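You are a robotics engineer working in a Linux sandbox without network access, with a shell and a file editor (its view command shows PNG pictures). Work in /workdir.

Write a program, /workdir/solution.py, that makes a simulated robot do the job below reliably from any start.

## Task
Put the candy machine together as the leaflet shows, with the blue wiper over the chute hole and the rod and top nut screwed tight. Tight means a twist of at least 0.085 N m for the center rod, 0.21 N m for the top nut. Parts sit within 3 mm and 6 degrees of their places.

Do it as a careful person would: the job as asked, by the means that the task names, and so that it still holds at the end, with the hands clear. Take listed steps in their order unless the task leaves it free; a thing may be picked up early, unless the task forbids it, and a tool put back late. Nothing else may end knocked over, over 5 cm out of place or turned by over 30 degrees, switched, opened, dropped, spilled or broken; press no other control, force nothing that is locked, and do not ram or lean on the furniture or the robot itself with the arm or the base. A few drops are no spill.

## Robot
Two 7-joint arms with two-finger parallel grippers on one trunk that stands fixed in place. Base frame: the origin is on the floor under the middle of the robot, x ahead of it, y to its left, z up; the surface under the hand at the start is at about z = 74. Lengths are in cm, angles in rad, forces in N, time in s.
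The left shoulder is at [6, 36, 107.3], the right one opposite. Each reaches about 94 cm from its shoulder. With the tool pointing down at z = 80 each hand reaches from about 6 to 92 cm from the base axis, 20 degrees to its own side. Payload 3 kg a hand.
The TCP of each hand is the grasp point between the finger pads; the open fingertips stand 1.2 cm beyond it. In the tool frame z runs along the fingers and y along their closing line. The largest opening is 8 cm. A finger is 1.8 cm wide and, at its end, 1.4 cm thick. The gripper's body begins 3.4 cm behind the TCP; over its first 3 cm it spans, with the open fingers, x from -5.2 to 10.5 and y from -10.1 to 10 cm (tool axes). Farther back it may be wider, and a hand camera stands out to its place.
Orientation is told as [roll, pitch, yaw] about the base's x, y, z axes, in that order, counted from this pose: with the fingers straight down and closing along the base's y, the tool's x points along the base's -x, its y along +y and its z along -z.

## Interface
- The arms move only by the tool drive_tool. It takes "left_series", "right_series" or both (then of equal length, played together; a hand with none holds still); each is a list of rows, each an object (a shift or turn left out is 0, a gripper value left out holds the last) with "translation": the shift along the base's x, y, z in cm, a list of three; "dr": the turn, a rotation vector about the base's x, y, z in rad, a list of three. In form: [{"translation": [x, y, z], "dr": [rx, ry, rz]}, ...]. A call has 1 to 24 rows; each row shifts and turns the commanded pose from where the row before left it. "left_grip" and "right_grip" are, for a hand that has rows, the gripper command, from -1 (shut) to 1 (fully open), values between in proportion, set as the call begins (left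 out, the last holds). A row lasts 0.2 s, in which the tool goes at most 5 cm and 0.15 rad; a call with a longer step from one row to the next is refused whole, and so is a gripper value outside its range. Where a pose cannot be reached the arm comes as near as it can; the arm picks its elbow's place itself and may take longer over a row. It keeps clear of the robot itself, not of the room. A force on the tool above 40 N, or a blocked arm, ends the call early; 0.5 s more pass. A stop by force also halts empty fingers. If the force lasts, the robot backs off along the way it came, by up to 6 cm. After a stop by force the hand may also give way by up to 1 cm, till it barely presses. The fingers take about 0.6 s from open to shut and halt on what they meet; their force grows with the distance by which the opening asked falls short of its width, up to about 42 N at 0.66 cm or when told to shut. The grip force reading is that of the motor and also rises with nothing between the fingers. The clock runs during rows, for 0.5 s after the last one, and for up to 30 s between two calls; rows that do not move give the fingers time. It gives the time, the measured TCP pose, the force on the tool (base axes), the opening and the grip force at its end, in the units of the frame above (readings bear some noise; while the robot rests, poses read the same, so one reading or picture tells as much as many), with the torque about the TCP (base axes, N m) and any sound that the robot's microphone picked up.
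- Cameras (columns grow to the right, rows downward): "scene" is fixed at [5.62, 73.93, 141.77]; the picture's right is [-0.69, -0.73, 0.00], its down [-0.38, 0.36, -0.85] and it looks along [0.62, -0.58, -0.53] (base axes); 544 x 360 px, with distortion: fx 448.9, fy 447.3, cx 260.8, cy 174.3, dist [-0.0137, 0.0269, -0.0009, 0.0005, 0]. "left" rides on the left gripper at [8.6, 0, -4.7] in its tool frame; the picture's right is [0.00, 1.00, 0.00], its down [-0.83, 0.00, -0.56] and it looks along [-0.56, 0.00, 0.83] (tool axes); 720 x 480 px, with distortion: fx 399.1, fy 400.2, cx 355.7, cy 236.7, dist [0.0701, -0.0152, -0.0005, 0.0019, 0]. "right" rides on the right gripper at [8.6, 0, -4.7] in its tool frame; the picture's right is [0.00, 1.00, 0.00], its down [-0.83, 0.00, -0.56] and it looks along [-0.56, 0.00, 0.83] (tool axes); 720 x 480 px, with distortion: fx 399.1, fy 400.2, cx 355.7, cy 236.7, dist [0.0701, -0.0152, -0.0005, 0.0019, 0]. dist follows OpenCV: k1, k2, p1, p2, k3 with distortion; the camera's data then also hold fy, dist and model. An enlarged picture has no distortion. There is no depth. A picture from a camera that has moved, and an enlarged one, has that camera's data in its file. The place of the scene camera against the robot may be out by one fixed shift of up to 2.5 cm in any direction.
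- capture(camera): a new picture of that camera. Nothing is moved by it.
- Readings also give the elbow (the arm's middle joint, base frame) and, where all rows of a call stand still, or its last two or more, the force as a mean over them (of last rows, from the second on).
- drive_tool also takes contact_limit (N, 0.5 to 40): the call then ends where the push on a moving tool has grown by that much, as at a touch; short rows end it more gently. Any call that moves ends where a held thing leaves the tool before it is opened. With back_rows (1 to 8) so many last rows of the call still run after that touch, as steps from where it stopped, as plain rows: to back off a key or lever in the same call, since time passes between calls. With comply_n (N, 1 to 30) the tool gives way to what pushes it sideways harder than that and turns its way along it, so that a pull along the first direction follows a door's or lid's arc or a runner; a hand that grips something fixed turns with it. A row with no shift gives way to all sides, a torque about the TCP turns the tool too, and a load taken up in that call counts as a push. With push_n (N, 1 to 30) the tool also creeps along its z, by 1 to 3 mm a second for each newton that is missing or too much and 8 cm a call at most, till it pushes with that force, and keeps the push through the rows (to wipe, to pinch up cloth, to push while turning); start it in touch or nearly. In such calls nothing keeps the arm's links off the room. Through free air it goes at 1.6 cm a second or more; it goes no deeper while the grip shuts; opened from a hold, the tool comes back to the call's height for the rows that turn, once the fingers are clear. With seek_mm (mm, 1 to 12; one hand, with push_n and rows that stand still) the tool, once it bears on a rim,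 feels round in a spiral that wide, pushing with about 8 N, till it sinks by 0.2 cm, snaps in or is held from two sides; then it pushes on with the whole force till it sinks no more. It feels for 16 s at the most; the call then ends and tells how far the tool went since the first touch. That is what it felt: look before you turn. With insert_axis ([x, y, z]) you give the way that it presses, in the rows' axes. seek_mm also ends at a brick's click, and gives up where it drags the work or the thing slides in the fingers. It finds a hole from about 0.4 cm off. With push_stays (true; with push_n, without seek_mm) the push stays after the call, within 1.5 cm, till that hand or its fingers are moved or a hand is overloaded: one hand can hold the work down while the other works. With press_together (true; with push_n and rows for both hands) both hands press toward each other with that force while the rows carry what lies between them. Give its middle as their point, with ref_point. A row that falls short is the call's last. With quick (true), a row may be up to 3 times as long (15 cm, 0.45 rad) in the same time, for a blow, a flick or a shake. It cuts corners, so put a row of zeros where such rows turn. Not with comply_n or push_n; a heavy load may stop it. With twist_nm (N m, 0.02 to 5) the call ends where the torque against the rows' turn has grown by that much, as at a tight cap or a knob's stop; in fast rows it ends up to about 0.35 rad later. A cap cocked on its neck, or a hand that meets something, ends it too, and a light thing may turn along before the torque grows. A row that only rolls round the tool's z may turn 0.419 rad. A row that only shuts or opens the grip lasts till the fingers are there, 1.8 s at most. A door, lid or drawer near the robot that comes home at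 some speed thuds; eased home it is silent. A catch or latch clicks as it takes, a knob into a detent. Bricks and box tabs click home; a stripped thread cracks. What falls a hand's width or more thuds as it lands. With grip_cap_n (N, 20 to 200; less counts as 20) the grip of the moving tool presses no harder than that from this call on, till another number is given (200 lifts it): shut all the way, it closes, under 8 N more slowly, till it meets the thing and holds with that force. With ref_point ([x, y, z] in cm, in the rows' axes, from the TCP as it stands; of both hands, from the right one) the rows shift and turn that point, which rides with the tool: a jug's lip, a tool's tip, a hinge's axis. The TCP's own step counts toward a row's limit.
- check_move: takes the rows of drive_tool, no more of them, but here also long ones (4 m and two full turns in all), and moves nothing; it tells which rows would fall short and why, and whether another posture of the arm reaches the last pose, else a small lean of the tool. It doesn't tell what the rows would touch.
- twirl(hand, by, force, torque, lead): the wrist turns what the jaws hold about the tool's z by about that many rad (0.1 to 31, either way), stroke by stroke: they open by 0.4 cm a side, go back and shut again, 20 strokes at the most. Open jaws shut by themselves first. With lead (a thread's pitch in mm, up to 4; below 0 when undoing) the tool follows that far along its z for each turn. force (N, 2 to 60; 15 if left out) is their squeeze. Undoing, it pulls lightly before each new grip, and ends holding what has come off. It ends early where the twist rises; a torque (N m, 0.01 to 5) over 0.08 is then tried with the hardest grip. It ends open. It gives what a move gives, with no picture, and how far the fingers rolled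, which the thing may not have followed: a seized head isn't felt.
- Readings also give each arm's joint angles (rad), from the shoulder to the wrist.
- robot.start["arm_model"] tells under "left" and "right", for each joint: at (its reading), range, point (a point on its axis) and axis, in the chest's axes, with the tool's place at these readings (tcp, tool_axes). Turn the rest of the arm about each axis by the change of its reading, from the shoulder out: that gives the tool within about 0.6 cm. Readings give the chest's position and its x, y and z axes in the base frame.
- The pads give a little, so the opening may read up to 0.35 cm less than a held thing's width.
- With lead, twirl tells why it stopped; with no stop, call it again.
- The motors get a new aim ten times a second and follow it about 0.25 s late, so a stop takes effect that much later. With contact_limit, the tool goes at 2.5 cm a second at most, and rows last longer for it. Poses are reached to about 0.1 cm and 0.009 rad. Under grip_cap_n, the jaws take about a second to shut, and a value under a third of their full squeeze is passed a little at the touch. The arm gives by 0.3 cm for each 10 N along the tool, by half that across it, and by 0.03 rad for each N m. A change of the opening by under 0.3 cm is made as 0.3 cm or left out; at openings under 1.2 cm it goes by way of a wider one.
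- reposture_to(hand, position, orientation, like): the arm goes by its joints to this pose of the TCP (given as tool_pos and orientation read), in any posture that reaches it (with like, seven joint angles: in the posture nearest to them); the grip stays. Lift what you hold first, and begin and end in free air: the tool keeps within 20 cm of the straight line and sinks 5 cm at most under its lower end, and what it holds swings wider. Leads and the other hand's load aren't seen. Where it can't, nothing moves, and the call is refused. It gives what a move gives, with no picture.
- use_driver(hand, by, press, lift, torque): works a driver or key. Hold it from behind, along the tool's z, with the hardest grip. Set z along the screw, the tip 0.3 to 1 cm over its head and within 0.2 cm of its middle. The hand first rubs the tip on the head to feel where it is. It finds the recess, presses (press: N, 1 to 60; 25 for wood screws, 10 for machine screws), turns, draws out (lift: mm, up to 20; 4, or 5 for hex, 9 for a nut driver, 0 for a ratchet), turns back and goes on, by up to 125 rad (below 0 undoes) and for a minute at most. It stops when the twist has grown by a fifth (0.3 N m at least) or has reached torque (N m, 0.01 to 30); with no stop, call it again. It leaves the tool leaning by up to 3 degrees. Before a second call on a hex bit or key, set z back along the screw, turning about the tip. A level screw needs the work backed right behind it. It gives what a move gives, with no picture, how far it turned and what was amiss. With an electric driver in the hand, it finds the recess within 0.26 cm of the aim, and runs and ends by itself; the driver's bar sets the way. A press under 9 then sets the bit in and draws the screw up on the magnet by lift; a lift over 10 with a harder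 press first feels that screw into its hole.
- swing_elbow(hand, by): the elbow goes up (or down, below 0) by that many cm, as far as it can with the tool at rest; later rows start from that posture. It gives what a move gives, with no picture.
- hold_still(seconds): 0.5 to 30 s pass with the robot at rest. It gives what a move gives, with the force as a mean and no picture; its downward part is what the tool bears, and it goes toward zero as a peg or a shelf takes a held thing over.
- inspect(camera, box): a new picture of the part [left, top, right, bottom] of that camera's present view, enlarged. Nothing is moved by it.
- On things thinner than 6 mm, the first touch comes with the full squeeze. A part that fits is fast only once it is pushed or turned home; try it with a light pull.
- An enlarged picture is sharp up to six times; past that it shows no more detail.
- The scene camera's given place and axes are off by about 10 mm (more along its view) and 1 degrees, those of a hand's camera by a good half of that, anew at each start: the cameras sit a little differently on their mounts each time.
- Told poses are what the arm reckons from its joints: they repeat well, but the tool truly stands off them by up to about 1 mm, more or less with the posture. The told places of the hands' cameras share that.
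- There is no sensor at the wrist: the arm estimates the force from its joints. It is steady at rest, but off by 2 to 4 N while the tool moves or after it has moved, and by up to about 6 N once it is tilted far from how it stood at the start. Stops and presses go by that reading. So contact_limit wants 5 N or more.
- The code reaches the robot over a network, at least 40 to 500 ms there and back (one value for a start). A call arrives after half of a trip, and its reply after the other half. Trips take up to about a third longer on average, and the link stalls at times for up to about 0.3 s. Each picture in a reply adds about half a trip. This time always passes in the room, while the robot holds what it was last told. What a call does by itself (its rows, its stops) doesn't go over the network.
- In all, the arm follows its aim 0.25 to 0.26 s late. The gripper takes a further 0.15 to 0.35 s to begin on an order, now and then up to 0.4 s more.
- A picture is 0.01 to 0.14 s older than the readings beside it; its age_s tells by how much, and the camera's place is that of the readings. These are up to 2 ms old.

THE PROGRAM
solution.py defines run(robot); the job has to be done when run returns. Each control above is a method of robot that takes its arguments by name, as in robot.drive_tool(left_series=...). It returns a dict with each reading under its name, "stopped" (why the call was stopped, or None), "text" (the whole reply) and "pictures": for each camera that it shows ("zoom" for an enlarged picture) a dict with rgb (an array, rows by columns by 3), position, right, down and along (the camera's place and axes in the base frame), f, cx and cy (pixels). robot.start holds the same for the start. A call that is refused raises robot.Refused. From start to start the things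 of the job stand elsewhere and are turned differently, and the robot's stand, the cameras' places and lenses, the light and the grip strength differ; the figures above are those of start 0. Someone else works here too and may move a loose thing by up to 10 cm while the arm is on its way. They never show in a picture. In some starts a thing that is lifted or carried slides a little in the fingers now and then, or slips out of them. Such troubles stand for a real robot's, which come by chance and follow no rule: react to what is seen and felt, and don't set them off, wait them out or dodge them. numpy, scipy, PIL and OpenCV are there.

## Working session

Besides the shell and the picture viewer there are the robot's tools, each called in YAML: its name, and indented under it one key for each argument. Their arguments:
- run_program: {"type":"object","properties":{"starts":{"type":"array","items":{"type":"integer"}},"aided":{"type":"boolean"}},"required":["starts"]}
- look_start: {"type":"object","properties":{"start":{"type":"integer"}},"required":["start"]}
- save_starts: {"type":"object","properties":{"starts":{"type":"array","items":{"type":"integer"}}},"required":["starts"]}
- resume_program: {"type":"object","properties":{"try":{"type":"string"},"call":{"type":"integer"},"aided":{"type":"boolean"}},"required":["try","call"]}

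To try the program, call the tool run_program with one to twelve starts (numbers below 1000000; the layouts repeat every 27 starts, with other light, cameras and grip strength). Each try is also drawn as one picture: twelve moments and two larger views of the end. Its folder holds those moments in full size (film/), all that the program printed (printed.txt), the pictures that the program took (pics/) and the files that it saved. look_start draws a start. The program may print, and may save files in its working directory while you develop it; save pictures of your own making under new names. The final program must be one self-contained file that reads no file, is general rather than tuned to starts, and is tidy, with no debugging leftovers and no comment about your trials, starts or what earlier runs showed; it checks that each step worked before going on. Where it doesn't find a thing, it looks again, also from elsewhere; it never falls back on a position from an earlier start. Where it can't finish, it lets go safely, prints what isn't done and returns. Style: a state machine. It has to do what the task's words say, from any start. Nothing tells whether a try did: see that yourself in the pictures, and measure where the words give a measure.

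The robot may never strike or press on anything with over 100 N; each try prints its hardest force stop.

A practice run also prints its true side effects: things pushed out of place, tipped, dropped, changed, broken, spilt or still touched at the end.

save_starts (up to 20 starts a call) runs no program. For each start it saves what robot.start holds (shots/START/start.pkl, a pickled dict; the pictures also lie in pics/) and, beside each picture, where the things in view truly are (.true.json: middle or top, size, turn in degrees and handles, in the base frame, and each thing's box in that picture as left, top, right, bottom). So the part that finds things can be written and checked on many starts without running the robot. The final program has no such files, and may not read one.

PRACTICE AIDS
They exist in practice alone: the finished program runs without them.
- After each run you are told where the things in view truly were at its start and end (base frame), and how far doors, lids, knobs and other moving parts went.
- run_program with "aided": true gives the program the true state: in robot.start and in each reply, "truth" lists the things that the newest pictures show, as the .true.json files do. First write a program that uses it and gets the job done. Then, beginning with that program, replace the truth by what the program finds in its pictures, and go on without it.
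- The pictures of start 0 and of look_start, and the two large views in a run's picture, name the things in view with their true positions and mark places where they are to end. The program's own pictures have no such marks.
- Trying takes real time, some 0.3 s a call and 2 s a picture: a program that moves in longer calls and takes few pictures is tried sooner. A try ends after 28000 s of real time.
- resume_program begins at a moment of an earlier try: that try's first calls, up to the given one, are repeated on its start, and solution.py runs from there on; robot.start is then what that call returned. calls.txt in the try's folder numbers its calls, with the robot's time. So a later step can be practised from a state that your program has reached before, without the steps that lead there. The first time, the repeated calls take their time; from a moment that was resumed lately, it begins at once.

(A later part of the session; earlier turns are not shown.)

```bash
cd /workdir && cat src/e_room.py
```

```text
# ---------------------------------------------------------------- the parts and the room that things take up

class Solid:
    """A box, or with two half sizes a cylinder or a ring, that tells how far points are from it."""
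    ring = 0.0

    def __init__(self, T, half, corners, rounding=0.0, ring=0.0):
        self.into, self.half, self.rounding, self.ring = inverse(T), np.array(half) - rounding, rounding, ring
        self.corners = apply(T, corners)

    def distance(self, points):
        local = abs(apply(self.into, points))
        if len(self.half) == 2:
            local = np.stack([abs(np.hypot(local[..., 0], local[..., 1]) - self.ring), local[..., 2]], -1)
        beyond = local - self.half
        return norm(np.maximum(beyond, 0), axis=-1) + np.minimum(beyond.max(-1), 0) - self.rounding


def drum(T, radius, z0, z1, rounding=0.0):
    half = (z1 - z0) / 2
    corners = [hoop(radius - rounding * (1 - np.cos(a)), side * (half - rounding * (1 - np.sin(a))), 0.5)
               for side in (-1, 1) for a in (0, 0.5, 1)]
    return Solid(T @ lift(z0 + half), (radius, half), np.concatenate(corners), rounding)


def tube(T, inner, outer, z0, z1):
    half = (z1 - z0) / 2
    return Solid(T @ lift(z0 + half), ((outer - inner) / 2, half), np.r_[hoop(outer, -half), hoop(outer, half)],
                 ring=(outer + inner) / 2)


def block(T, x0, x1, y0, y1, z0, z1):
    low, high = np.array([x0, y0, z0]), np.array([x1, y1, z1])
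    half = (high - low) / 2
    return Solid(T @ pose(low + half), half, half * list(itertools.product((-1, 1), repeat=3)))


def grid(x0, x1, y0, y1, z0, z1, spacing=1.4):
    """Points on the faces of a box."""
    axes = [np.linspace(a, b, int(np.ceil(abs(b - a) / spacing)) + 1) for a, b in ((x0, x1), (y0, y1), (z0, z1))]
    points = np.array(list(itertools.product(*axes)))
    return points[(np.isclose(points, [x0, y0, z0]) | np.isclose(points, [x1, y1, z1])).any(1)]


def hoop(radius, z, spacing=1.5):
    corners = polygon(radius, max(6, int(2 * np.pi * radius / spacing)))
    return np.c_[corners, np.full(len(corners), z)]


HAND_BODY = np.concatenate([
    grid(-2, 2, -9.8, 9.8, -3.4, -3.4), grid(-2.7, 2.7, -10.3, 10.3, -6.5, -6.5, 1.8),
    grid(-3.2, 3.2, -10.3, 10.3, -10.5, -10.5, 3.3), grid(-5.2, -3, -1.7, 1.7, -8, -4.1, 2.0),
    [(x, y, z) for x, z in ((9.6, -4.6), (10.9, -6.4), (8.7, -8), (7.3, -6), (5, -7.5)) for y in (-1.3, 1.3)],
    grid(-3.2, 3.2, -9, -9, -15, -11, 3.3),
    hoop(4.5, -11, 2.5), hoop(4.6, -16, 3), hoop(5.5, -21, 3), hoop(5.5, -27, 3)])


def finger_points(width):
    one = np.concatenate([grid(-0.87, 0.87, 0, 1.4, 1.22, 1.22, 0.9), grid(-1, 1, 1.5, 1.5, -0.5, -0.5),
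                          grid(-1.05, 1.05, 2.6, 2.6, -2.4, -2.4)]) + [0, width / 2, 0]
    return np.r_[one, one * [1, -1, 1]]


def body_solids(tool):
    return [block(tool, -2.2, 2.2, -10, 10, -7, -3.4), block(tool, -3.2, 3.2, -10.3, 10.3, -15, -6),
            block(tool, -5.2, 10.9, -1.7, 1.7, -8, -4.1), drum(tool, 5.5, -28, -10)]


def finger_solids(tool, width):
    return [block(tool, -1, 1, *sorted(side * np.array([width / 2, width / 2 + thickness])), z0, z1)
            for side in (-1, 1) for thickness, z0, z1 in ((1.5, -1.2, 1.22), (2.6, -3.4, -1.2))]


def distance_to(solids, points):
    """How far sets of points stay from all of the solids."""
    return np.min([solid.distance(points).min(-1) for solid in solids], 0)


Patch = namedtuple('Patch', 'colour radius height marks')
Grip = namedtuple('Grip', 'width z force below aside play', defaults=[False, (0.0, 0.0, 0.0), 1.8])
Thread = namedtuple('Thread', 'length twist squeeze')
THREAD_PITCH = 0.1
RECOGNISED = 0.58


@dataclass(eq=False)
class Part:
    """What is known of a part beforehand, and where it was last seen.

    patch: the spot of colour that it shows, with the points of its own at which
    that may be centred. drums: the room that it takes up.
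    seat: its place in the machine's frame. turns: how many like positions it has
    in a full turn, 0 if it is round. stops: the heights at which it is held still
    and looked at on its way down. gate: the height at which its close fit begins.
    thread: how far it is screwed down, the twist (N m) that counts as tight, and a
    squeeze at which the pads slip a little above that. under: the grip for when it
    has fallen over. lying: the patch that it shows then, if that is another.
    A grip tells the width between the pads, the TCP's height on the part, the squeeze,
    how far beside the part's axis it is, and the play between the open fingers.
    """
    name: str
    shape: Shape
    patch: Patch
    drums: list
    grip: Grip
    seat: np.ndarray
    turns: int
    stops: tuple
    gate: float
    thread: Thread = None
    under: Grip = None
    lying: Patch = None
    pose: np.ndarray = None
    placed: bool = False
    tight: bool = False

    def done(self):
        return self.placed and (self.tight or not self.thread)

    def note(self, fit):
        """Takes a fit for the part's pose if it is good enough, and tells whether it was."""
        if fit.support > RECOGNISED:
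            self.pose = fit.pose
        return fit.support > RECOGNISED

    def on_post(self):
        return self.seat[0, 3] == 0

    def grips(self):
        """The grips to try as the part lies: the one that faces up first, and those with little play last."""
        grips = [self.under, self.grip] if lean_of(self.pose) > rad(70) else [self.grip, self.under]
        grips = grips if abs(self.pose[2, 2]) < 0.8 else grips[:1]
        return grips + [grip._replace(play=0.8) for grip in grips]

    def mark(self):
        return apply(self.pose, self.patch.marks[0])

    def solids(self):
        return [drum(self.pose, *size) for size in self.drums]

    def points(self):
        return np.concatenate([hoop(radius, z) for radius, z0, z1, *_ in self.drums
                               for z in np.linspace(max(z0, 0), z1, int((z1 - z0) / 3) + 2)])

    def middle(self):
        return apply(self.pose, self.shape.middle)

    def lowest(self):
        return apply(self.pose, self.points())[:, 2].min()

    def size(self):
        return max(2 * self.shape.radius, self.shape.height)


def list_parts():
    """The parts in the leaflet's order."""
    steel = (-0.18, 0.44, -0.05)
    return [
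        Part('gear', gear_shape(), Patch((-0.16, 0.44, -1.5), 2.3, 1.6, [0.9 * UP]), [(2.45, 0, 0.8), (1.3, 0, 2.8)],
             Grip(2.2, 3.1, 40), lift(7.0), 6, (17.0,), SQUARE_Z, under=Grip(4.9, -0.35, 30, True)),
        Part('wheel', wheel_shape(), Patch((-0.18, 0.45, 0.3), 4.3, 1.8, [1.1 * UP]), [(4.4, 0, 1.1), (1.86, 0, 2.4)],
             Grip(3.34, 2.7, 40), lift(7.8), 6, (17.0,), 9.8, under=Grip(3.4, -0.55, 30, True, (0, 2.75, 0), 0.8)),
        Part('wiper', wiper_shape(), Patch((-0.82, 0.92, -0.47), 2.6, 1.1, [(2.2, 0, 0.4)]), [(4.4, 0, 0.25), (1.3, 0, 1.7)],
             Grip(2.6, 1.9, 40), lift(10.2), 1, (17.0,), SQUARE_Z, under=Grip(2.6, -0.1, 40, True)),
        Part('rod', rod_shape(), Patch(steel, 0.5, 10.0, [9.3 * UP]), [(0.7, 0, 8.6), (0.3, 0, 10.9)],
             Grip(1.4, 7.9, 40), lift(SQUARE_Z), 0, (16.0,), POST_Z, Thread(0.6, 0.085, 22), Grip(1.4, 2.4, 40, True),
             Patch(steel, 0.7, 1.2, np.outer([1, 3.2, 5.4, 7.6], UP))),
        Part('globe', globe_shape(), Patch((-0.12, 0.23, 0.0), 6.3, 5.7, [5 * UP]), [(6.6, -1.3, 10.1, 5.6), (2.7, 9, 11.15)],
             Grip(5.4, 11.3, 25), lift(LEDGE_Z), 0, (25.5, 12.5), RIM_Z, under=Grip(0.3, -0.3, 30, True, (0, 5.03, 0))),
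        Part('lid', lid_shape(), Patch((0.84, 0.29, -1.0), 2.8, 2.0, [1.3 * UP]), [(2.9, 0, 1.6)],
             Grip(5.8, 1.8, 25), lift(20.1), 0, (26.5,), 22.8, under=Grip(5.8, 0.25, 25, True)),
        Part('nut', nut_shape(), Patch(steel, 1.3, 2.1, [1.4 * UP]), [(1.4, 0, 2.3)],
             Grip(2.8, 1.85, 40), lift(21.7), 0, (25.5,), 22.8, Thread(0.6, 0.21, 28), Grip(2.8, 0.35, 40, True)),
        Part('dish', dish_shape(), Patch(steel, 2.6, 2.4, [1.7 * UP]), [(2.7, 0, 2.0)],
             Grip(5.4, 2.3, 20), pose([SEAT_X, 0, 0.95]), 0, (7.5,), 1.3, under=Grip(4.2, -0.5, 20, True))]


BOARD_Z = 0.9
AMPLE = 3.0
BATCH = 300


def carried(poses, points):
    return points @ np.swapaxes(poses[..., :3, :3], -1, -2) + poses[..., None, :3, 3]


class Room:
    """Where the machine, the leaflet and the parts are."""

    def __init__(self):
        self.machine = self.frame = None
        self.leaflet = []
        self.parts = list_parts()
        self.extras = []
        self.bounds = (-25.0, 20.0, -56.0, 56.0)

    @property
    def table(self):
        return self.machine[2, 3]

    def part(self, name):
        return next(part for part in self.parts if part.name == name)

    def put_machine(self, T):
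        """Notes where the base stands; what sits in it goes along."""
        for part in self.parts:
            if part.placed:
                part.pose = T @ inverse(self.machine) @ part.pose
        self.machine = T

    def seat_error(self, part):
        """How far a part is from its seat: aside, above, and in angle."""
        off = inverse(self.machine @ part.seat) @ part.pose
        twist = abs(wrap(bearing(off[:3, 0]), 2 * np.pi / part.turns)) if part.turns else 0.0
        x, y, above = apply(off, part.shape.middle) - part.shape.middle
        return np.hypot(x, y), above, max(lean_of(off), twist)

    def judge(self, part):
        """Notes whether a part is in its seat, or on its thread; the wheel's seat is turned as the gear is."""
        aside, above, angle = self.seat_error(part)
        part.placed = aside < 0.28 and angle < rad(5) and above < (part.thread.length + 0.4 if part.thread else 0.25)
        part.tight = part.tight and part.placed and above < 0.35
        if part.placed and part.name == 'gear':
            wheel = self.part('wheel')
            wheel.seat = pose(wheel.seat[:3, 3]) @ spin(bearing((inverse(self.machine) @ part.pose)[:3, 0]))

    def over_well(self, T):
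        return norm((T - self.machine)[:2, 3]) < 5

    def let_fall(self, part):
        """Notes that a part which nothing holds has come down, onto the table or towards its seat."""
        ground = self.table + (part.seat[2, 3] if self.over_well(part.pose) else BOARD_Z)
        part.pose = shifted(part.pose, min(ground - part.lowest(), 0) * UP)

    def due(self, part):
        return all(other.done() for other in self.parts[:self.parts.index(part)])

    def before(self, part):
        """The room as it will be when all that comes before a part is in its seat."""
        room = copy.copy(self)
        count = self.parts.index(part)
        room.parts = [replace(other, pose=self.machine @ other.seat) for other in self.parts[:count]] + self.parts[count:]
        return room

    def with_hand(self, hand):
        """The room with a hand and its load standing in it."""
        room = copy.copy(self)
        room.extras = [*self.extras, *body_solids(hand.pose), *finger_solids(hand.pose, hand.width)]
        if hand.load:
            room.extras += replace(hand.load, pose=hand.held_pose()).solids()
        return room

    def put_leaflet(self, T, half_width):
        leaning = T @ pose(rotation=turn([0, -LEAFLET_LEAN, 0]))
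        self.leaflet = [block(leaning, -1.5, 0.1, -half_width, half_width, 0, 30.3),
                        block(T, -15.5, -7, -half_width, half_width, 0, 12), block(T, -7, -3, -half_width, half_width, 0, 5)]

    def put_table(self, T):
        """Notes the frame in which the table's bounds are told; till the leaflet is seen, all behind the base counts as it."""
        self.frame = levelled(T)
        self.put_leaflet(self.frame @ pose([-9, 0, 0]), 40)

    def solids(self, without=None):
        T = self.machine
        solids = [drum(T, 6.2, 0, 1.0), drum(T, 5.8, 0, FLOOR_Z), tube(T, 4.6, 5.8, 0, RIM_Z), drum(T, 0.5, 0, POST_Z),
                  block(T, 0, 12.8, -3.4, 3.4, 0, 1.3), block(T, 0, 6.45, -1.7, 1.7, 0, 5.5),
                  block(T, -2.2, 2.2, 0, 7.6, 2.7, 5.4), *self.leaflet, *self.extras]
        for part in self.parts:
            if part is not without and part.pose is not None:
                solids += part.solids()
        return solids

    def walls(self):
        """Whatever lies behind the table and beside it counts as a wall."""
        back, front, left, right = self.bounds
        return [block(self.frame, *ground, 0, 100) for ground in (
            (back - 40, back, left, right), (back, front, left - 40, left), (back, front, right, right + 40))]

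    def clearance(self, poses, points, without=None, floor=BOARD_Z):
        """For each pose, how far the points that ride with it stay from everything."""
        if poses[..., 0, 0].size > BATCH:
            flat = poses.reshape(-1, 4, 4)
            return np.concatenate([self.clearance(flat[first:first + BATCH], points, without, floor)
                                   for first in range(0, len(flat), BATCH)]).reshape(poses.shape[:-2])
        world = carried(poses, points)
        least = np.minimum(world[..., 2].min(-1) - self.table - floor, AMPLE)
        centres, extent = world.mean(-2), norm(points - points.mean(0), axis=1).max()
        for solid in self.solids(without) + self.walls():
            near = solid.distance(centres) < extent + AMPLE
            least[near] = np.minimum(least[near], solid.distance(world[near]).min(-1))
        return least

    def screens(self, without=None):
        """What may hide a thing from a camera."""
        return [(MACHINE, self.machine)] + [(part.shape, part.pose) for part in self.parts
                                            if part is not without and part.pose is not None]
```

```bash
cd /workdir && cat src/f_plan.py src/g_find.py
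```

```text
# ---------------------------------------------------------------- planning

YAWS = rad(np.arange(0, 360, 15))
PITCHES = rad([-50, -40, -35, -30, -20, -10, 0, 10, 20, 30, 40, 50, 57])
STANDOFF = 6.0
RELEASE = 1.2
PINCH = 0.75
CARRY_Z = 13.5
STROKE_STEP = 0.14

Option = namedtuple('Option', 'cost hand tool detail', defaults=[None])


def ranked(options):
    return sorted((option for option in options if np.isfinite(option.cost)), key=lambda option: option.cost)


def penalty(value, least, enough):
    """Nothing from enough on, 1 at least, and endless below that."""
    return np.where(value < least, np.inf, (np.maximum(enough - value, 0) / (enough - least)) ** 2)


def backed_off(tools, distance=STANDOFF):
    return tools @ lift(-distance)


def arm_cost(hand, poses, leeway=0.0):
    """Grows near the arm's limits, and as the wrist straightens, which makes the elbow wander."""
    return penalty(hand.ease(poses), 0.8 - leeway, 3.5) + (np.maximum(0.6 - hand.posture(poses)[1], 0) / 0.2) ** 2


def lane_cost(hand, room, tools, heights=(), without=None, floor=BOARD_Z, leeway=0.0):
    """The cost of tool poses that are come to along the fingers, and are also raised by the heights."""
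    lane = np.array([*(backed_off(tools, share * STANDOFF) for share in (0, 0.5, 1)),
                     *(shifted(tools, height * UP) for height in heights)])
    cost = arm_cost(hand, lane, leeway).max(0)
    fair = np.isfinite(cost)
    cost[fair] += 2 * penalty(room.clearance(lane[:, fair], HAND_BODY, without, floor).min(0), 0.4 - leeway, 1.8)
    return cost


def opening_for(grip):
    return min(grip.width + grip.play, WIDEST)


def finger_room(room, part, grip, tools):
    """How far the open fingers stay from the ground and from other things, and the hand's body from the part."""
    ground = np.clip(part.lowest() - room.table, 0, BOARD_Z)
    fingers = room.clearance(tools, finger_points(opening_for(grip)), part, ground - 0.2)
    return np.minimum(fingers, distance_to(part.solids(), carried(tools, HAND_BODY)))


def edge_room(part, grip, tools):
    """How far fingers that reach in from below stay from those edges of a part which stand out beyond the grip."""
    edges = part.shape.points[norm(part.shape.points[:, :2], axis=1) > grip.width / 2 + 0.3]
    if not grip.below or not len(edges):
        return np.full(len(tools), AMPLE)
    return distance_to(finger_solids(np.eye(4), grip.width + 0.6), carried(inverse(tools) @ part.pose, edges[::2]))


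def pick_cost(hand, room, part, grip, tools):
    cost = lane_cost(hand, room, tools, (1.5,), part) + 0.1 * abs(hand.posture(tools)[2])
    fair = np.isfinite(cost)
    cost[fair] += penalty(finger_room(room, part, grip, tools[fair]), 0.25, 0.5)
    return cost


def place_cost(hand, room, part, holds, leeway=0.0):
    """The cost of tool poses, given in the part's frame, with the part in its seat."""
    tools = room.machine @ part.seat @ holds
    rise = part.stops[0] - part.seat[2, 3] if part.on_post() else 1.0
    slant = np.arccos(-(tools @ NOMINAL_MOUNT)[..., 2, 2])
    cost = lane_cost(hand, room, tools, (rise / 2, rise), part, 0.0, leeway) + (np.maximum(slant - rad(40), 0) / rad(30)) ** 2
    if not part.on_post():
        lane = np.array([backed_off(tools, distance) for distance in (0, 1.5, 3)])
        cost += 2 * penalty(room.clearance(lane, finger_points(part.grip.width + RELEASE), part, 0.0).min(0), 0.4 - leeway, 1.2)
    return cost


def seatings(part):
    """The turns about its axis at which a part may be seated, as indices into YAWS."""
    return np.arange(0, len(YAWS), len(YAWS) // (part.turns or len(YAWS)))


def misfit(part, yaws):
    """Endless where the fingers would not close on the flats of a six-sided hub."""
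    return np.where((part.turns == 6) & (abs(wrap(yaws, np.pi / 3)) > 0.01), np.inf, 0.0)


def usual_holds(hand, room, part, higher=0.0):
    """Tool poses in a part's frame for each of YAWS and PITCHES, with their costs at the seat and in themselves."""
    holds = np.array([[tool_pose(UP * (part.grip.z + higher), yaw, pitch) for pitch in PITCHES] for yaw in YAWS])
    seated = place_cost(hand, room, part, holds)
    return (holds, np.min([np.roll(seated, -k, 0) for k in seatings(part)], 0),
            (PITCHES / rad(30)) ** 2 + 3 * higher + misfit(part, YAWS)[:, None])


def plan_grasps(hands, room, part):
    """Grasps that suit both where the part lies and its seat, best first."""
    grasps = []
    for hand, higher in itertools.product(hands, (0.0, 0.3, 0.6)):
        if higher and (part.grip.z > 3 or any(grasp.cost < 3 * higher for grasp in grasps)):
            continue
        holds, seated, awkward = usual_holds(hand, room, part, higher)
        fair = np.isfinite(seated + awkward)
        tools = part.pose @ holds[fair]
        costs = (seated + awkward)[fair] + pick_cost(hand, room, part, part.grip, tools)
        grasps += [Option(cost, hand, tool) for cost, tool in zip(costs, tools)]
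    return ranked(grasps)


def plan_any_grasps(hands, room, part, grip):
    """Grasps that only have to get a part out from where it lies, best first.

    A grasp is told by its yaw, pitch and roll and its shift from the usual place.
    The likeliest ones are varied a few times over, to find a way into a tight spot.
    """
    core = part.pose @ lift(grip.z) @ (OVERTURN if grip.below else np.eye(4)) @ lift(-PINCH)
    steepest = min(0.7 + lean_of(core), 1.7)
    sideways = 2.2 if part.lying and grip.below else 0.5
    low, high = np.array([[-7, -steepest, -0.35, -sideways, -0.45, 0], [7, steepest, 0.35, sideways, 0.45, 0.6]])
    narrow = (opening_for(grip) - grip.width - 0.5) / 1.3
    low, high = (limit * [1, 1, max(narrow, 0.2), 1, narrow, 1] for limit in (low, high))
    chance, grasps = np.random.default_rng(0), []
    for hand in hands:
        ways = chance.uniform(low, high, (2400, 6))
        ways[:800, 2:] = 0
        for width in (0.3, 0.2, 0.1, 0.05):
            if part.turns == 6 and (any(grip.aside) or not grip.below):
                ways[:, 0] -= wrap(ways[:, 0], np.pi / 3)
            tools = core @ np.array([tool_pose(turn(UP * yaw) @ grip.aside, yaw, pitch) @ pose(rotation=turn([roll, 0, 0]))
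                                     @ pose((x, y, -PINCH - higher)) for yaw, pitch, roll, x, y, higher in ways])
            awkward = ((ways[:, 1:] / [0.9, 0.2, 0.8 * sideways, 0.5, 0.4]) ** 2).sum(1) + (np.arccos(-tools[:, 2, 2]) / 0.6) ** 2
            _, pitch, roll, x, _, higher = abs(ways.T)
            bite = np.minimum(0.3 + 0.6 * abs(np.cos(pitch)) - higher - grip.width / 2 * roll, 0.8 - x * abs(np.cos(pitch)))
            lane = np.array([tools, backed_off(tools)])
            margin = np.min([hand.ease(lane).min(0) - 0.8, room.clearance(lane, HAND_BODY, part).min(0) - 0.4, 4 * bite,
                             4 * (finger_room(room, part, grip, tools) - 0.25), 30 * (edge_room(part, grip, tools) - 0.17)], 0)
            best = np.argsort(0.03 * awkward - np.minimum(margin, 1))[:30]
            costs = awkward[best] + pick_cost(hand, room, part, grip, tools[best]) + penalty(bite[best], 0, 0.3)
            grasps += [Option(cost, hand, tools[i]) for cost, i in zip(costs, best) if margin[i] >= 0]
            ways = np.clip(np.repeat(ways[best], 20, 0) + width * chance.normal(size=(600, 6)) * np.minimum(high, 1), low, high)
    return ranked(grasps)


def plan_takeovers(giver, taker, room):
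    """The taker's poses in the frame of the giver's load that keep the hands apart, best first."""
    part, held = giver.load, inverse(giver.hold)
    holds, seated, costs = usual_holds(taker, room, part)
    if not part.turns:
        holds = spin(wrap(bearing(held[:3, 1]), YAWS[1])) @ holds
    if room.due(part):
        costs = costs + np.minimum(seated, 12)
    lane = np.array([backed_off(holds, distance) for distance in (0, 1, 2.5, STANDOFF)])
    body = carried(lane, HAND_BODY)
    fingers = carried(lane, np.r_[finger_points(part.grip.width), finger_points(opening_for(part.grip))])
    bodies_apart = np.min([distance_to(body_solids(held), body), distance_to(body_solids(held), fingers),
                           distance_to(finger_solids(held, giver.width), body)], (0, 1))
    fingers_apart = distance_to(finger_solids(held, giver.width) + finger_solids(held, giver.width + RELEASE), fingers).min(0)
    costs = costs + 2 * penalty(bodies_apart, 0.8, 2.5) + 2 * penalty(fingers_apart, 0.2, 0.6)
    return ranked(Option(cost, taker, hold) for cost, hold in zip(costs.ravel(), holds.reshape(-1, 4, 4)))


def plan_meetings(giver, taker, room):
    """Tool poses at which the giver offers its load in front of the trunk, best first; the detail is the taker's."""
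    def cost_for(hand, tools):
        return lane_cost(hand, room, tools, floor=4.0) + 0.2 * abs(hand.posture(tools)[2]) + 3 * tools[:, 0, 2] ** 2

    towards = bearing(taker.shoulder - giver.shoulder)
    places = np.array([pose((giver.shoulder + taker.shoulder) / 2 + [ahead, 0, -3], turn_onto(UP, heading(towards + slew)))
                       @ spin(roll) for ahead in (50, 44) for slew in rad([0, -15, 15]) for roll in YAWS])
    offers = places @ inverse(giver.hold)
    offered, meetings = cost_for(giver, offers), []
    for takeover in plan_takeovers(giver, taker, room)[:16]:
        takes = places @ takeover.tool
        costs = takeover.cost + offered + cost_for(taker, takes)
        meetings += [Option(cost, giver, offer, take) for cost, offer, take in zip(costs, offers, takes)]
    return ranked(meetings)


def plan_rests(hand, room, spots):
    """Tool poses that put the load on free spots, as nearly upright as can be, best first. Each spot comes with a cost."""
    part, later = hand.load, room.before(hand.load)
    closing, points = unit(inverse(hand.hold)[:3, 1] * [1, 1, 0]), part.points()
    for tip in sorted(YAWS, key=lambda tip: 6 * abs(np.sin(tip)) + abs(wrap(tip))):
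        stances = np.array([spin(yaw) @ pose(rotation=turn(tip * closing)) @ pose(-part.shape.middle) for yaw in YAWS])
        stances = shifted(stances, (BOARD_Z - apply(stances[0], points)[:, 2].min()) * UP)
        rests = []
        for cost, spot in spots:
            places = shifted(stances, spot)
            tools = hand.tool_for(places)
            costs = cost + lane_cost(hand, later, tools, (3,)) + lane_cost(hand, room, tools, (3,))
            room_round = np.minimum(later.clearance(shifted(places, AMPLE * UP), points, floor=-AMPLE),
                                    room.clearance(places, points, floor=-AMPLE))
            costs[room_round < AMPLE] = np.inf
            rests.append(Option(costs.min(), hand, tools[costs.argmin()]))
        if ranked(rests):
            return ranked(rests)
    return []


def plan_seatings(hand, room):
    """The turns at which a hand can seat its load, best first, as seats in the machine's frame."""
    part = hand.load
    turnings = np.array([spin(yaw) for yaw in YAWS[seatings(part)]])
    costs = place_cost(hand, room, part, turnings @ inverse(hand.hold), leeway=0.35)
    return ranked(Option(cost, hand, None, seat) for cost, seat in zip(costs, part.seat @ turnings))


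def plan_strokes(hands, room, part):
    """Grasps from which a part on the post can be turned clockwise, best first; the detail is by how many steps."""
    strokes = []
    yaws = -np.arange(0, 4 * np.pi, STROKE_STEP)
    axis = pose(apply(part.pose, part.grip.z * UP))
    for hand, pitch in itertools.product(hands, rad([0, -8, -16, -24])):
        tools = axis @ np.array([tool_pose((0, 0, 0), yaw, pitch) for yaw in yaws])
        costs = lane_cost(hand, room, tools, without=part)
        for steps in (24, 18, 13, 9):
            worst = np.lib.stride_tricks.sliding_window_view(costs, steps + 1).max(1)
            strokes.append(Option(worst.min() + (pitch / rad(12)) ** 2 + 48 / steps, hand, tools[worst.argmin()], steps))
    return ranked(strokes)


def plan_route(hand, room, target):
    """Corners of a way to the target that keeps clear of everything, or None."""
    start, points = hand.pose, hand.points()
    ends = np.array([start, target])
    lowest = carried(ends, points)[..., 2].min(1)
    far = norm((target - start)[:2, 3]) > 15
    raised = ends[:, 2, 3] + np.maximum(room.table + CARRY_Z - lowest, 0) * far
    end_clearance, end_ease = room.clearance(ends, points), hand.ease(ends)
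    for rise, pull in sorted(itertools.product((0, 3, 6, 10, 14, 19, 25, 32), (0, 5, 11, 20)),
                             key=lambda way: way[0] + 1.5 * way[1]):
        heights = np.maximum(raised, raised.min() + rise)
        inward = (hand.shoulder - ends[:, :3, 3]) * [1, 1, 0]
        inward = unit(inward) * np.clip(norm(inward, axis=1, keepdims=True) - HOME_REACH, 0, pull)
        corners = [start, *shifted(ends, inward + (heights - ends[:, 2, 3])[:, None] * UP), target]
        path = np.array([T for a, b in itertools.pairwise(corners) for T in hand.way(a, b, 1.5, 0.15)])
        gone = norm((path[:, None, :3, 3] - ends[:, :3, 3]) * [1, 1, 0.1], axis=-1)
        if (hand.ease(path) < min(0.8, end_ease.min() - 0.1)).any():
            continue
        wanted = np.minimum((end_clearance - 0.25 + 0.15 * gone).min(1), 2.0)
        if (room.clearance(path, points) >= wanted).all():
            return corners[1:]
    return None


def plan_views(hands, room, point, distance, slant, unlike=(), part=None):
    """Tool poses whose camera looks at a point, best first; for a part, with nothing in the way.

    slant is the wanted angle of the sight from straight down; unlike holds camera
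    places that the new one should differ from.
    """
    slants = rad(np.arange(0, 71, 10))
    found = []
    for further, hand in itertools.product((0, 6, 14), hands):
        if further and any(view.cost < further / 4 for view in found):
            continue
        tools = np.array([[tool_pose((0, 0, 0), yaw, CAMERA_SLANT - s) for s in slants] for yaw in YAWS])
        cameras = tools @ hand.mount
        back = -cameras[..., :3, 2]
        tools = shifted(tools, point + (distance + further) * back - cameras[..., :3, 3])
        cost = 2 * arm_cost(hand, tools) + ((slants - slant) / rad(20)) ** 2 + further / 4
        cost += 0.25 * abs(hand.posture(tools)[2] - hand.posture(hand.pose)[2])
        cost += 0.01 * norm(tools[..., :3, 3] - hand.pose[:3, 3], axis=-1)
        for eye in unlike:
            cost += 6 * penalty(norm(back - unit(eye - point), axis=-1), 0, 0.7)
        fair = np.isfinite(cost)
        tools, back, cost = tools[fair], back[fair], cost[fair]
        cost += penalty(room.clearance(tools, hand.points(), floor=CARRY_Z - 2), 1.8, 3.0)
        if part is not None:
            sight = point + back[:, None] * np.linspace(3, distance, 14)[:, None]
            cost += 12 * penalty(distance_to(room.solids(part), sight), -2.5, 2.5)
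        found += [Option(c, hand, tool) for c, tool in zip(cost, tools)]
    return ranked(found)


# ---------------------------------------------------------------- finding things by their colour

CELL = 0.25
FLAT, TUMBLED = rad([0, 18, 180, 162]), rad([120, 90, 140, 42, 65])

Sighting = namedtuple('Sighting', 'score point patch ground', defaults=[BOARD_Z / 2])


class Chart:
    """A level grid in some frame, onto which views are laid as if all lay at one height."""

    def __init__(self, frame, x0, x1, y0, y1):
        self.frame = frame
        x, y = np.meshgrid(np.arange(x0, x1, CELL), np.arange(y0, y1, CELL), indexing='ij')
        self.cells = np.stack([x, y, 0 * x], -1)

    def laid(self, view, layer, height):
        """A layer of the view's size as it lies on the grid."""
        pixels = view.project(apply(self.frame @ lift(height), self.cells)).astype(np.float32)
        return cv2.remap(layer.astype(np.float32), pixels, None, cv2.INTER_LINEAR)


def ring_mean(values, inner, outer):
    reach = int(outer / CELL) + 1
    distance = CELL * np.hypot(*np.mgrid[-reach:reach + 1, -reach:reach + 1])
    kernel = ((distance >= inner) & (distance <= outer)).astype(np.float32)
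    return cv2.filter2D(values, -1, kernel / kernel.sum(), borderType=cv2.BORDER_CONSTANT)


def machine_guesses(view, table):
    """Poses of the machine that the red in a view suggests."""
    chart = Chart(lift(table), 15, 105, -85, 85)
    red = np.clip((view.tones[..., 0] - 0.3) / 0.3, 0, 1) * view.free()
    layers = [chart.laid(view, red, z) for z in (0.6, 4.5, 9)]
    score = sum(ring_mean(layer, 0, 5.6) for layer in layers) / 3
    if score.max() < 0.5:
        return []
    centre = chart.cells.reshape(-1, 3)[score.argmax()] + table * UP
    tongue = ring_mean(layers[0], 0, 3.0)
    yaws = bearing(view.eye - centre) + rad(np.arange(-110, 111, 2))
    cells = np.round(((centre + SEAT_X * np.array([heading(yaw) for yaw in yaws])) - chart.cells[0, 0]) / CELL)
    red = tongue[tuple(np.clip(cells[:, :2].astype(int), 0, np.array(tongue.shape) - 1).T)]
    return [pose(centre) @ spin(yaws[np.convolve(red, np.hanning(15), 'same').argmax()])]


def unlike_wood(view):
    return ((view.tones / [0.08, 0.13, 0.5]) ** 2).sum(-1)


def tinted(view, colour):
    """For each pixel, how much more it is like a colour than like wood."""
    colour = np.array(colour)
    off = (((view.tones - colour) / (0.25 * abs(colour) + [0.1, 0.1, 0.4])) ** 2).sum(-1)
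    return 1 / (1 + np.exp(np.minimum(off - np.minimum(unlike_wood(view), 7), 30)))


def table_bounds(room, views):
    """How far the table is seen to reach from the machine, to the first long edge: back, front, left and right."""
    chart = Chart(room.frame, -45, 45, -90, 90)
    frees = [view.free(solid.corners for solid in room.solids()) for view in views]
    seen = sum(chart.laid(view, free, 0) for view, free in zip(views, frees))[..., None]
    tones = sum(chart.laid(view, free[..., None] * view.tones / [0.08, 0.13, 0.3], 0) for view, free in zip(views, frees))
    tones = np.where(seen > 0.5, tones / np.maximum(seen, 0.5), np.nan)
    x, y = chart.cells[:, 0, 0], chart.cells[0, :, 1]
    bounds = []
    for places, lines in ((x, tones[:, abs(y) < 50]), (y, tones[abs(x) < 25].swapaxes(0, 1))):
        steps = norm(np.roll(lines, 3, 0) - np.roll(lines, -3, 0), axis=-1)
        edges = np.array([np.isfinite(line).sum() < 20 or np.nanpercentile(line, 25) > 1 for line in steps])
        for outward in (-1, 1):
            bounds.append(outward * float(abs(places[edges & (outward * places > 16)]).min(initial=places[-1]) + 0.5))
    return tuple(bounds)


def sightings(room, views, part, patch, count=4):
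    """Where on the table there is a spot like the patch, likeliest first."""
    chart, radius, height = Chart(room.frame, *room.bounds), patch.radius, patch.height
    hulls = [solid.corners for solid in room.solids(part)]
    low, high = np.reshape(room.bounds, (2, 2)).T
    total, weight = 0.0, 0.25
    for view in views:
        ground = apply(inverse(room.frame), view.at_height(np.mgrid[:view.size[0], :view.size[1]].T, room.table))
        free = view.free(hulls) * ((ground[..., :2] > low + 0.5) & (ground[..., :2] < high - 0.5)).all(-1)
        tint = tinted(view, patch.colour)
        layers = (tint * free, np.maximum(tint, 0.7 * (unlike_wood(view) > 7)) * free, free)
        tint, alien, free = (chart.laid(view, layer, height) for layer in layers)
        seen = ring_mean(free, 0, radius)
        score = ring_mean(tint, 0, radius) / np.maximum(seen, 0.3)
        for inner, outer, share in ((radius + 0.5, radius + 1.7, 0.7), (radius + 1.7, radius + 5, 0.2)):
            score -= share * ring_mean(alien, inner, outer) / np.maximum(ring_mean(free, inner, outer), 0.3)
        total, weight = total + seen * score, weight + seen
    score, found = total / weight, []
    while len(found) < count and score.max() > 0.1:
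        best = chart.cells.reshape(-1, 3)[score.argmax()]
        found.append(Sighting(float(score.max()), apply(room.frame, best + height * UP), patch))
        score[norm(chart.cells - best, axis=-1) < radius + 2] = 0
    return found


def last_sighting(part):
    return Sighting(0.0, part.mark(), part.patch)


def sighting_on_machine(room, views, part):
    """Where round its seat a part's colour shows best, as if it had fallen there."""
    x, _, z = part.seat[:3, 3]
    patch, ground = part.lying or part.patch, z if z > POST_Z else min(z, LEDGE_Z)
    chart = Chart(room.machine @ pose([x, 0, ground + patch.height]), -9, 9, -9, 9)
    tint = np.mean([chart.laid(view, tinted(view, patch.colour) * view.free(), 0) for view in views], 0)
    score = ring_mean(tint, 0, patch.radius) * (norm(chart.cells, axis=-1) < 4.5)
    return Sighting(float(score.max()), apply(chart.frame, chart.cells.reshape(-1, 3)[score.argmax()]), patch, ground)


def has_strayed(room, views, part):
    """Whether a part that waits on the table should show in the views and does not."""
    if part.pose is None or part.placed or not any(view.contains(view.project(part.mark()), 40) for view in views):
        return False
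    return all(norm((sighting.point - part.mark())[:2]) > 2 for sighting in sightings(room, views, part, part.patch))


def plain_spots(room, views, radius):
    """Places on the table, each with a cost that grows where its colour is uneven, as on a board's edge."""
    chart = Chart(room.frame, *room.bounds)
    frees = [view.free() for view in views]
    seen = sum(chart.laid(view, free, BOARD_Z / 2) for view, free in zip(views, frees))
    tones = sum(chart.laid(view, free[..., None] * view.tones / [0.03, 0.03, 0.08], BOARD_Z / 2)
                for view, free in zip(views, frees)) / np.maximum(seen, 0.5)[..., None]
    uneven = (ring_mean(tones ** 2, 0, radius) - ring_mean(tones, 0, radius) ** 2).sum(-1)
    cost = np.where(ring_mean(seen.clip(max=1), 0, radius + 4) > 0.97, uneven, np.inf)
    cost[chart.cells[..., 0] < -3] = np.inf
    cells, cost = chart.cells[::12, ::12].reshape(-1, 3), cost[::12, ::12].ravel()
    return [(cost[i], apply(room.frame, cells[i])) for i in cost.argsort()[:80] if np.isfinite(cost[i])]


def resting(room, part, sighting, lean):
    """Poses in which a part may rest at a lean with its patch where that was seen."""
    directions = max(1, round(22 * np.sin(lean)))
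    for k, yaw, mark in itertools.product(range(directions), likely_yaws(part)[0], sighting.patch.marks):
        T = pose(rotation=turn(lean * heading(2 * np.pi * k / directions))) @ spin(yaw)
        shift = sighting.point - apply(T, mark)
        rise = room.table + sighting.ground - apply(T, part.points())[:, 2].min() - shift[2]
        if abs(rise) < 2.2:
            yield shifted(T, shift + rise * UP)


def likely_yaws(part):
    """The turns about its axis at which to try a part's shape, and the spread round each."""
    yaws = np.arange(12) * np.pi / 6 if part.turns == 1 else [0.0]
    return yaws, np.pi / len(yaws) / part.turns if part.turns else 0.001


def settled(shape, fit, views):
    """A fit with the support that it has when each view may be a little off by itself."""
    fit = refine(shape, fit.pose, views, (0.15, 0.08))
    alone = [refine(shape, fit.pose, [view], (0.2, 0.12, 0.08), (0.1, 0.1, 0.1, 0.01, 0.01, 0.01)) for view in views]
    return Fit(fit.pose, max(fit.support, np.mean([each.support for each in alone])))


def recognise_leaning(room, part, sighting, views, leans):
    fits = [Fit(pose(sighting.point), 0.0)]
    for lean in leans:
        guesses = list(resting(room, part, sighting, lean))
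        spread = (1.0, 1.0, 0.6 if lean in FLAT else 1.1, 0.16, 0.16, likely_yaws(part)[1])
        if guesses:
            fits.append(settled(part.shape, search_among(part.shape, guesses, views, spread), views))
        if fits[-1].support > 0.85:
            break
    return best_fit(fits)


def right_way_up(part, fit, views):
    """A part has much the same outline either way up. Gives the fit or its reverse, whichever explains more."""
    def evidence(each):
        return each.support * sum(len(view.sight(part.shape, each.pose).points) for view in views) ** 0.2

    _, bottom, top, *_ = part.drums[0]
    reverse = fit.pose @ lift(bottom + top) @ OVERTURN
    spread = (0.25, 0.25, 0.6, 0.1, 0.1, likely_yaws(part)[1])
    return max(fit, settled(part.shape, search_among(part.shape, [reverse], views, spread), views), key=evidence)


def recognise(room, part, sighting, views, fallen):
    """The best fit of a part at a sighting: either way up, flat or on an edge, and if it may have fallen, on its side."""
    leans = np.r_[FLAT, TUMBLED] if fallen else FLAT
    fit = recognise_leaning(room, part, sighting, views, leans)
    if 0.3 < fit.support < 0.75:
        closer = sighting._replace(point=apply(fit.pose, np.mean(sighting.patch.marks, 0)))
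        fit = best_fit([fit, recognise_leaning(room, part, closer, views, leans)])
    return right_way_up(part, fit, views)


def recognise_at_seat(room, part, views):
    """The best fit of a part that is in its seat or caught above it."""
    yaws, between = likely_yaws(part)
    guesses = [room.machine @ part.seat @ lift(height) @ spin(yaw) for height in (0.3, 1.5, 2.7, 3.9, 5.1) for yaw in yaws]
    return settled(part.shape, search_among(part.shape, guesses, views, (0.7, 0.7, 0.7, 0.2, 0.2, between)), views)
```

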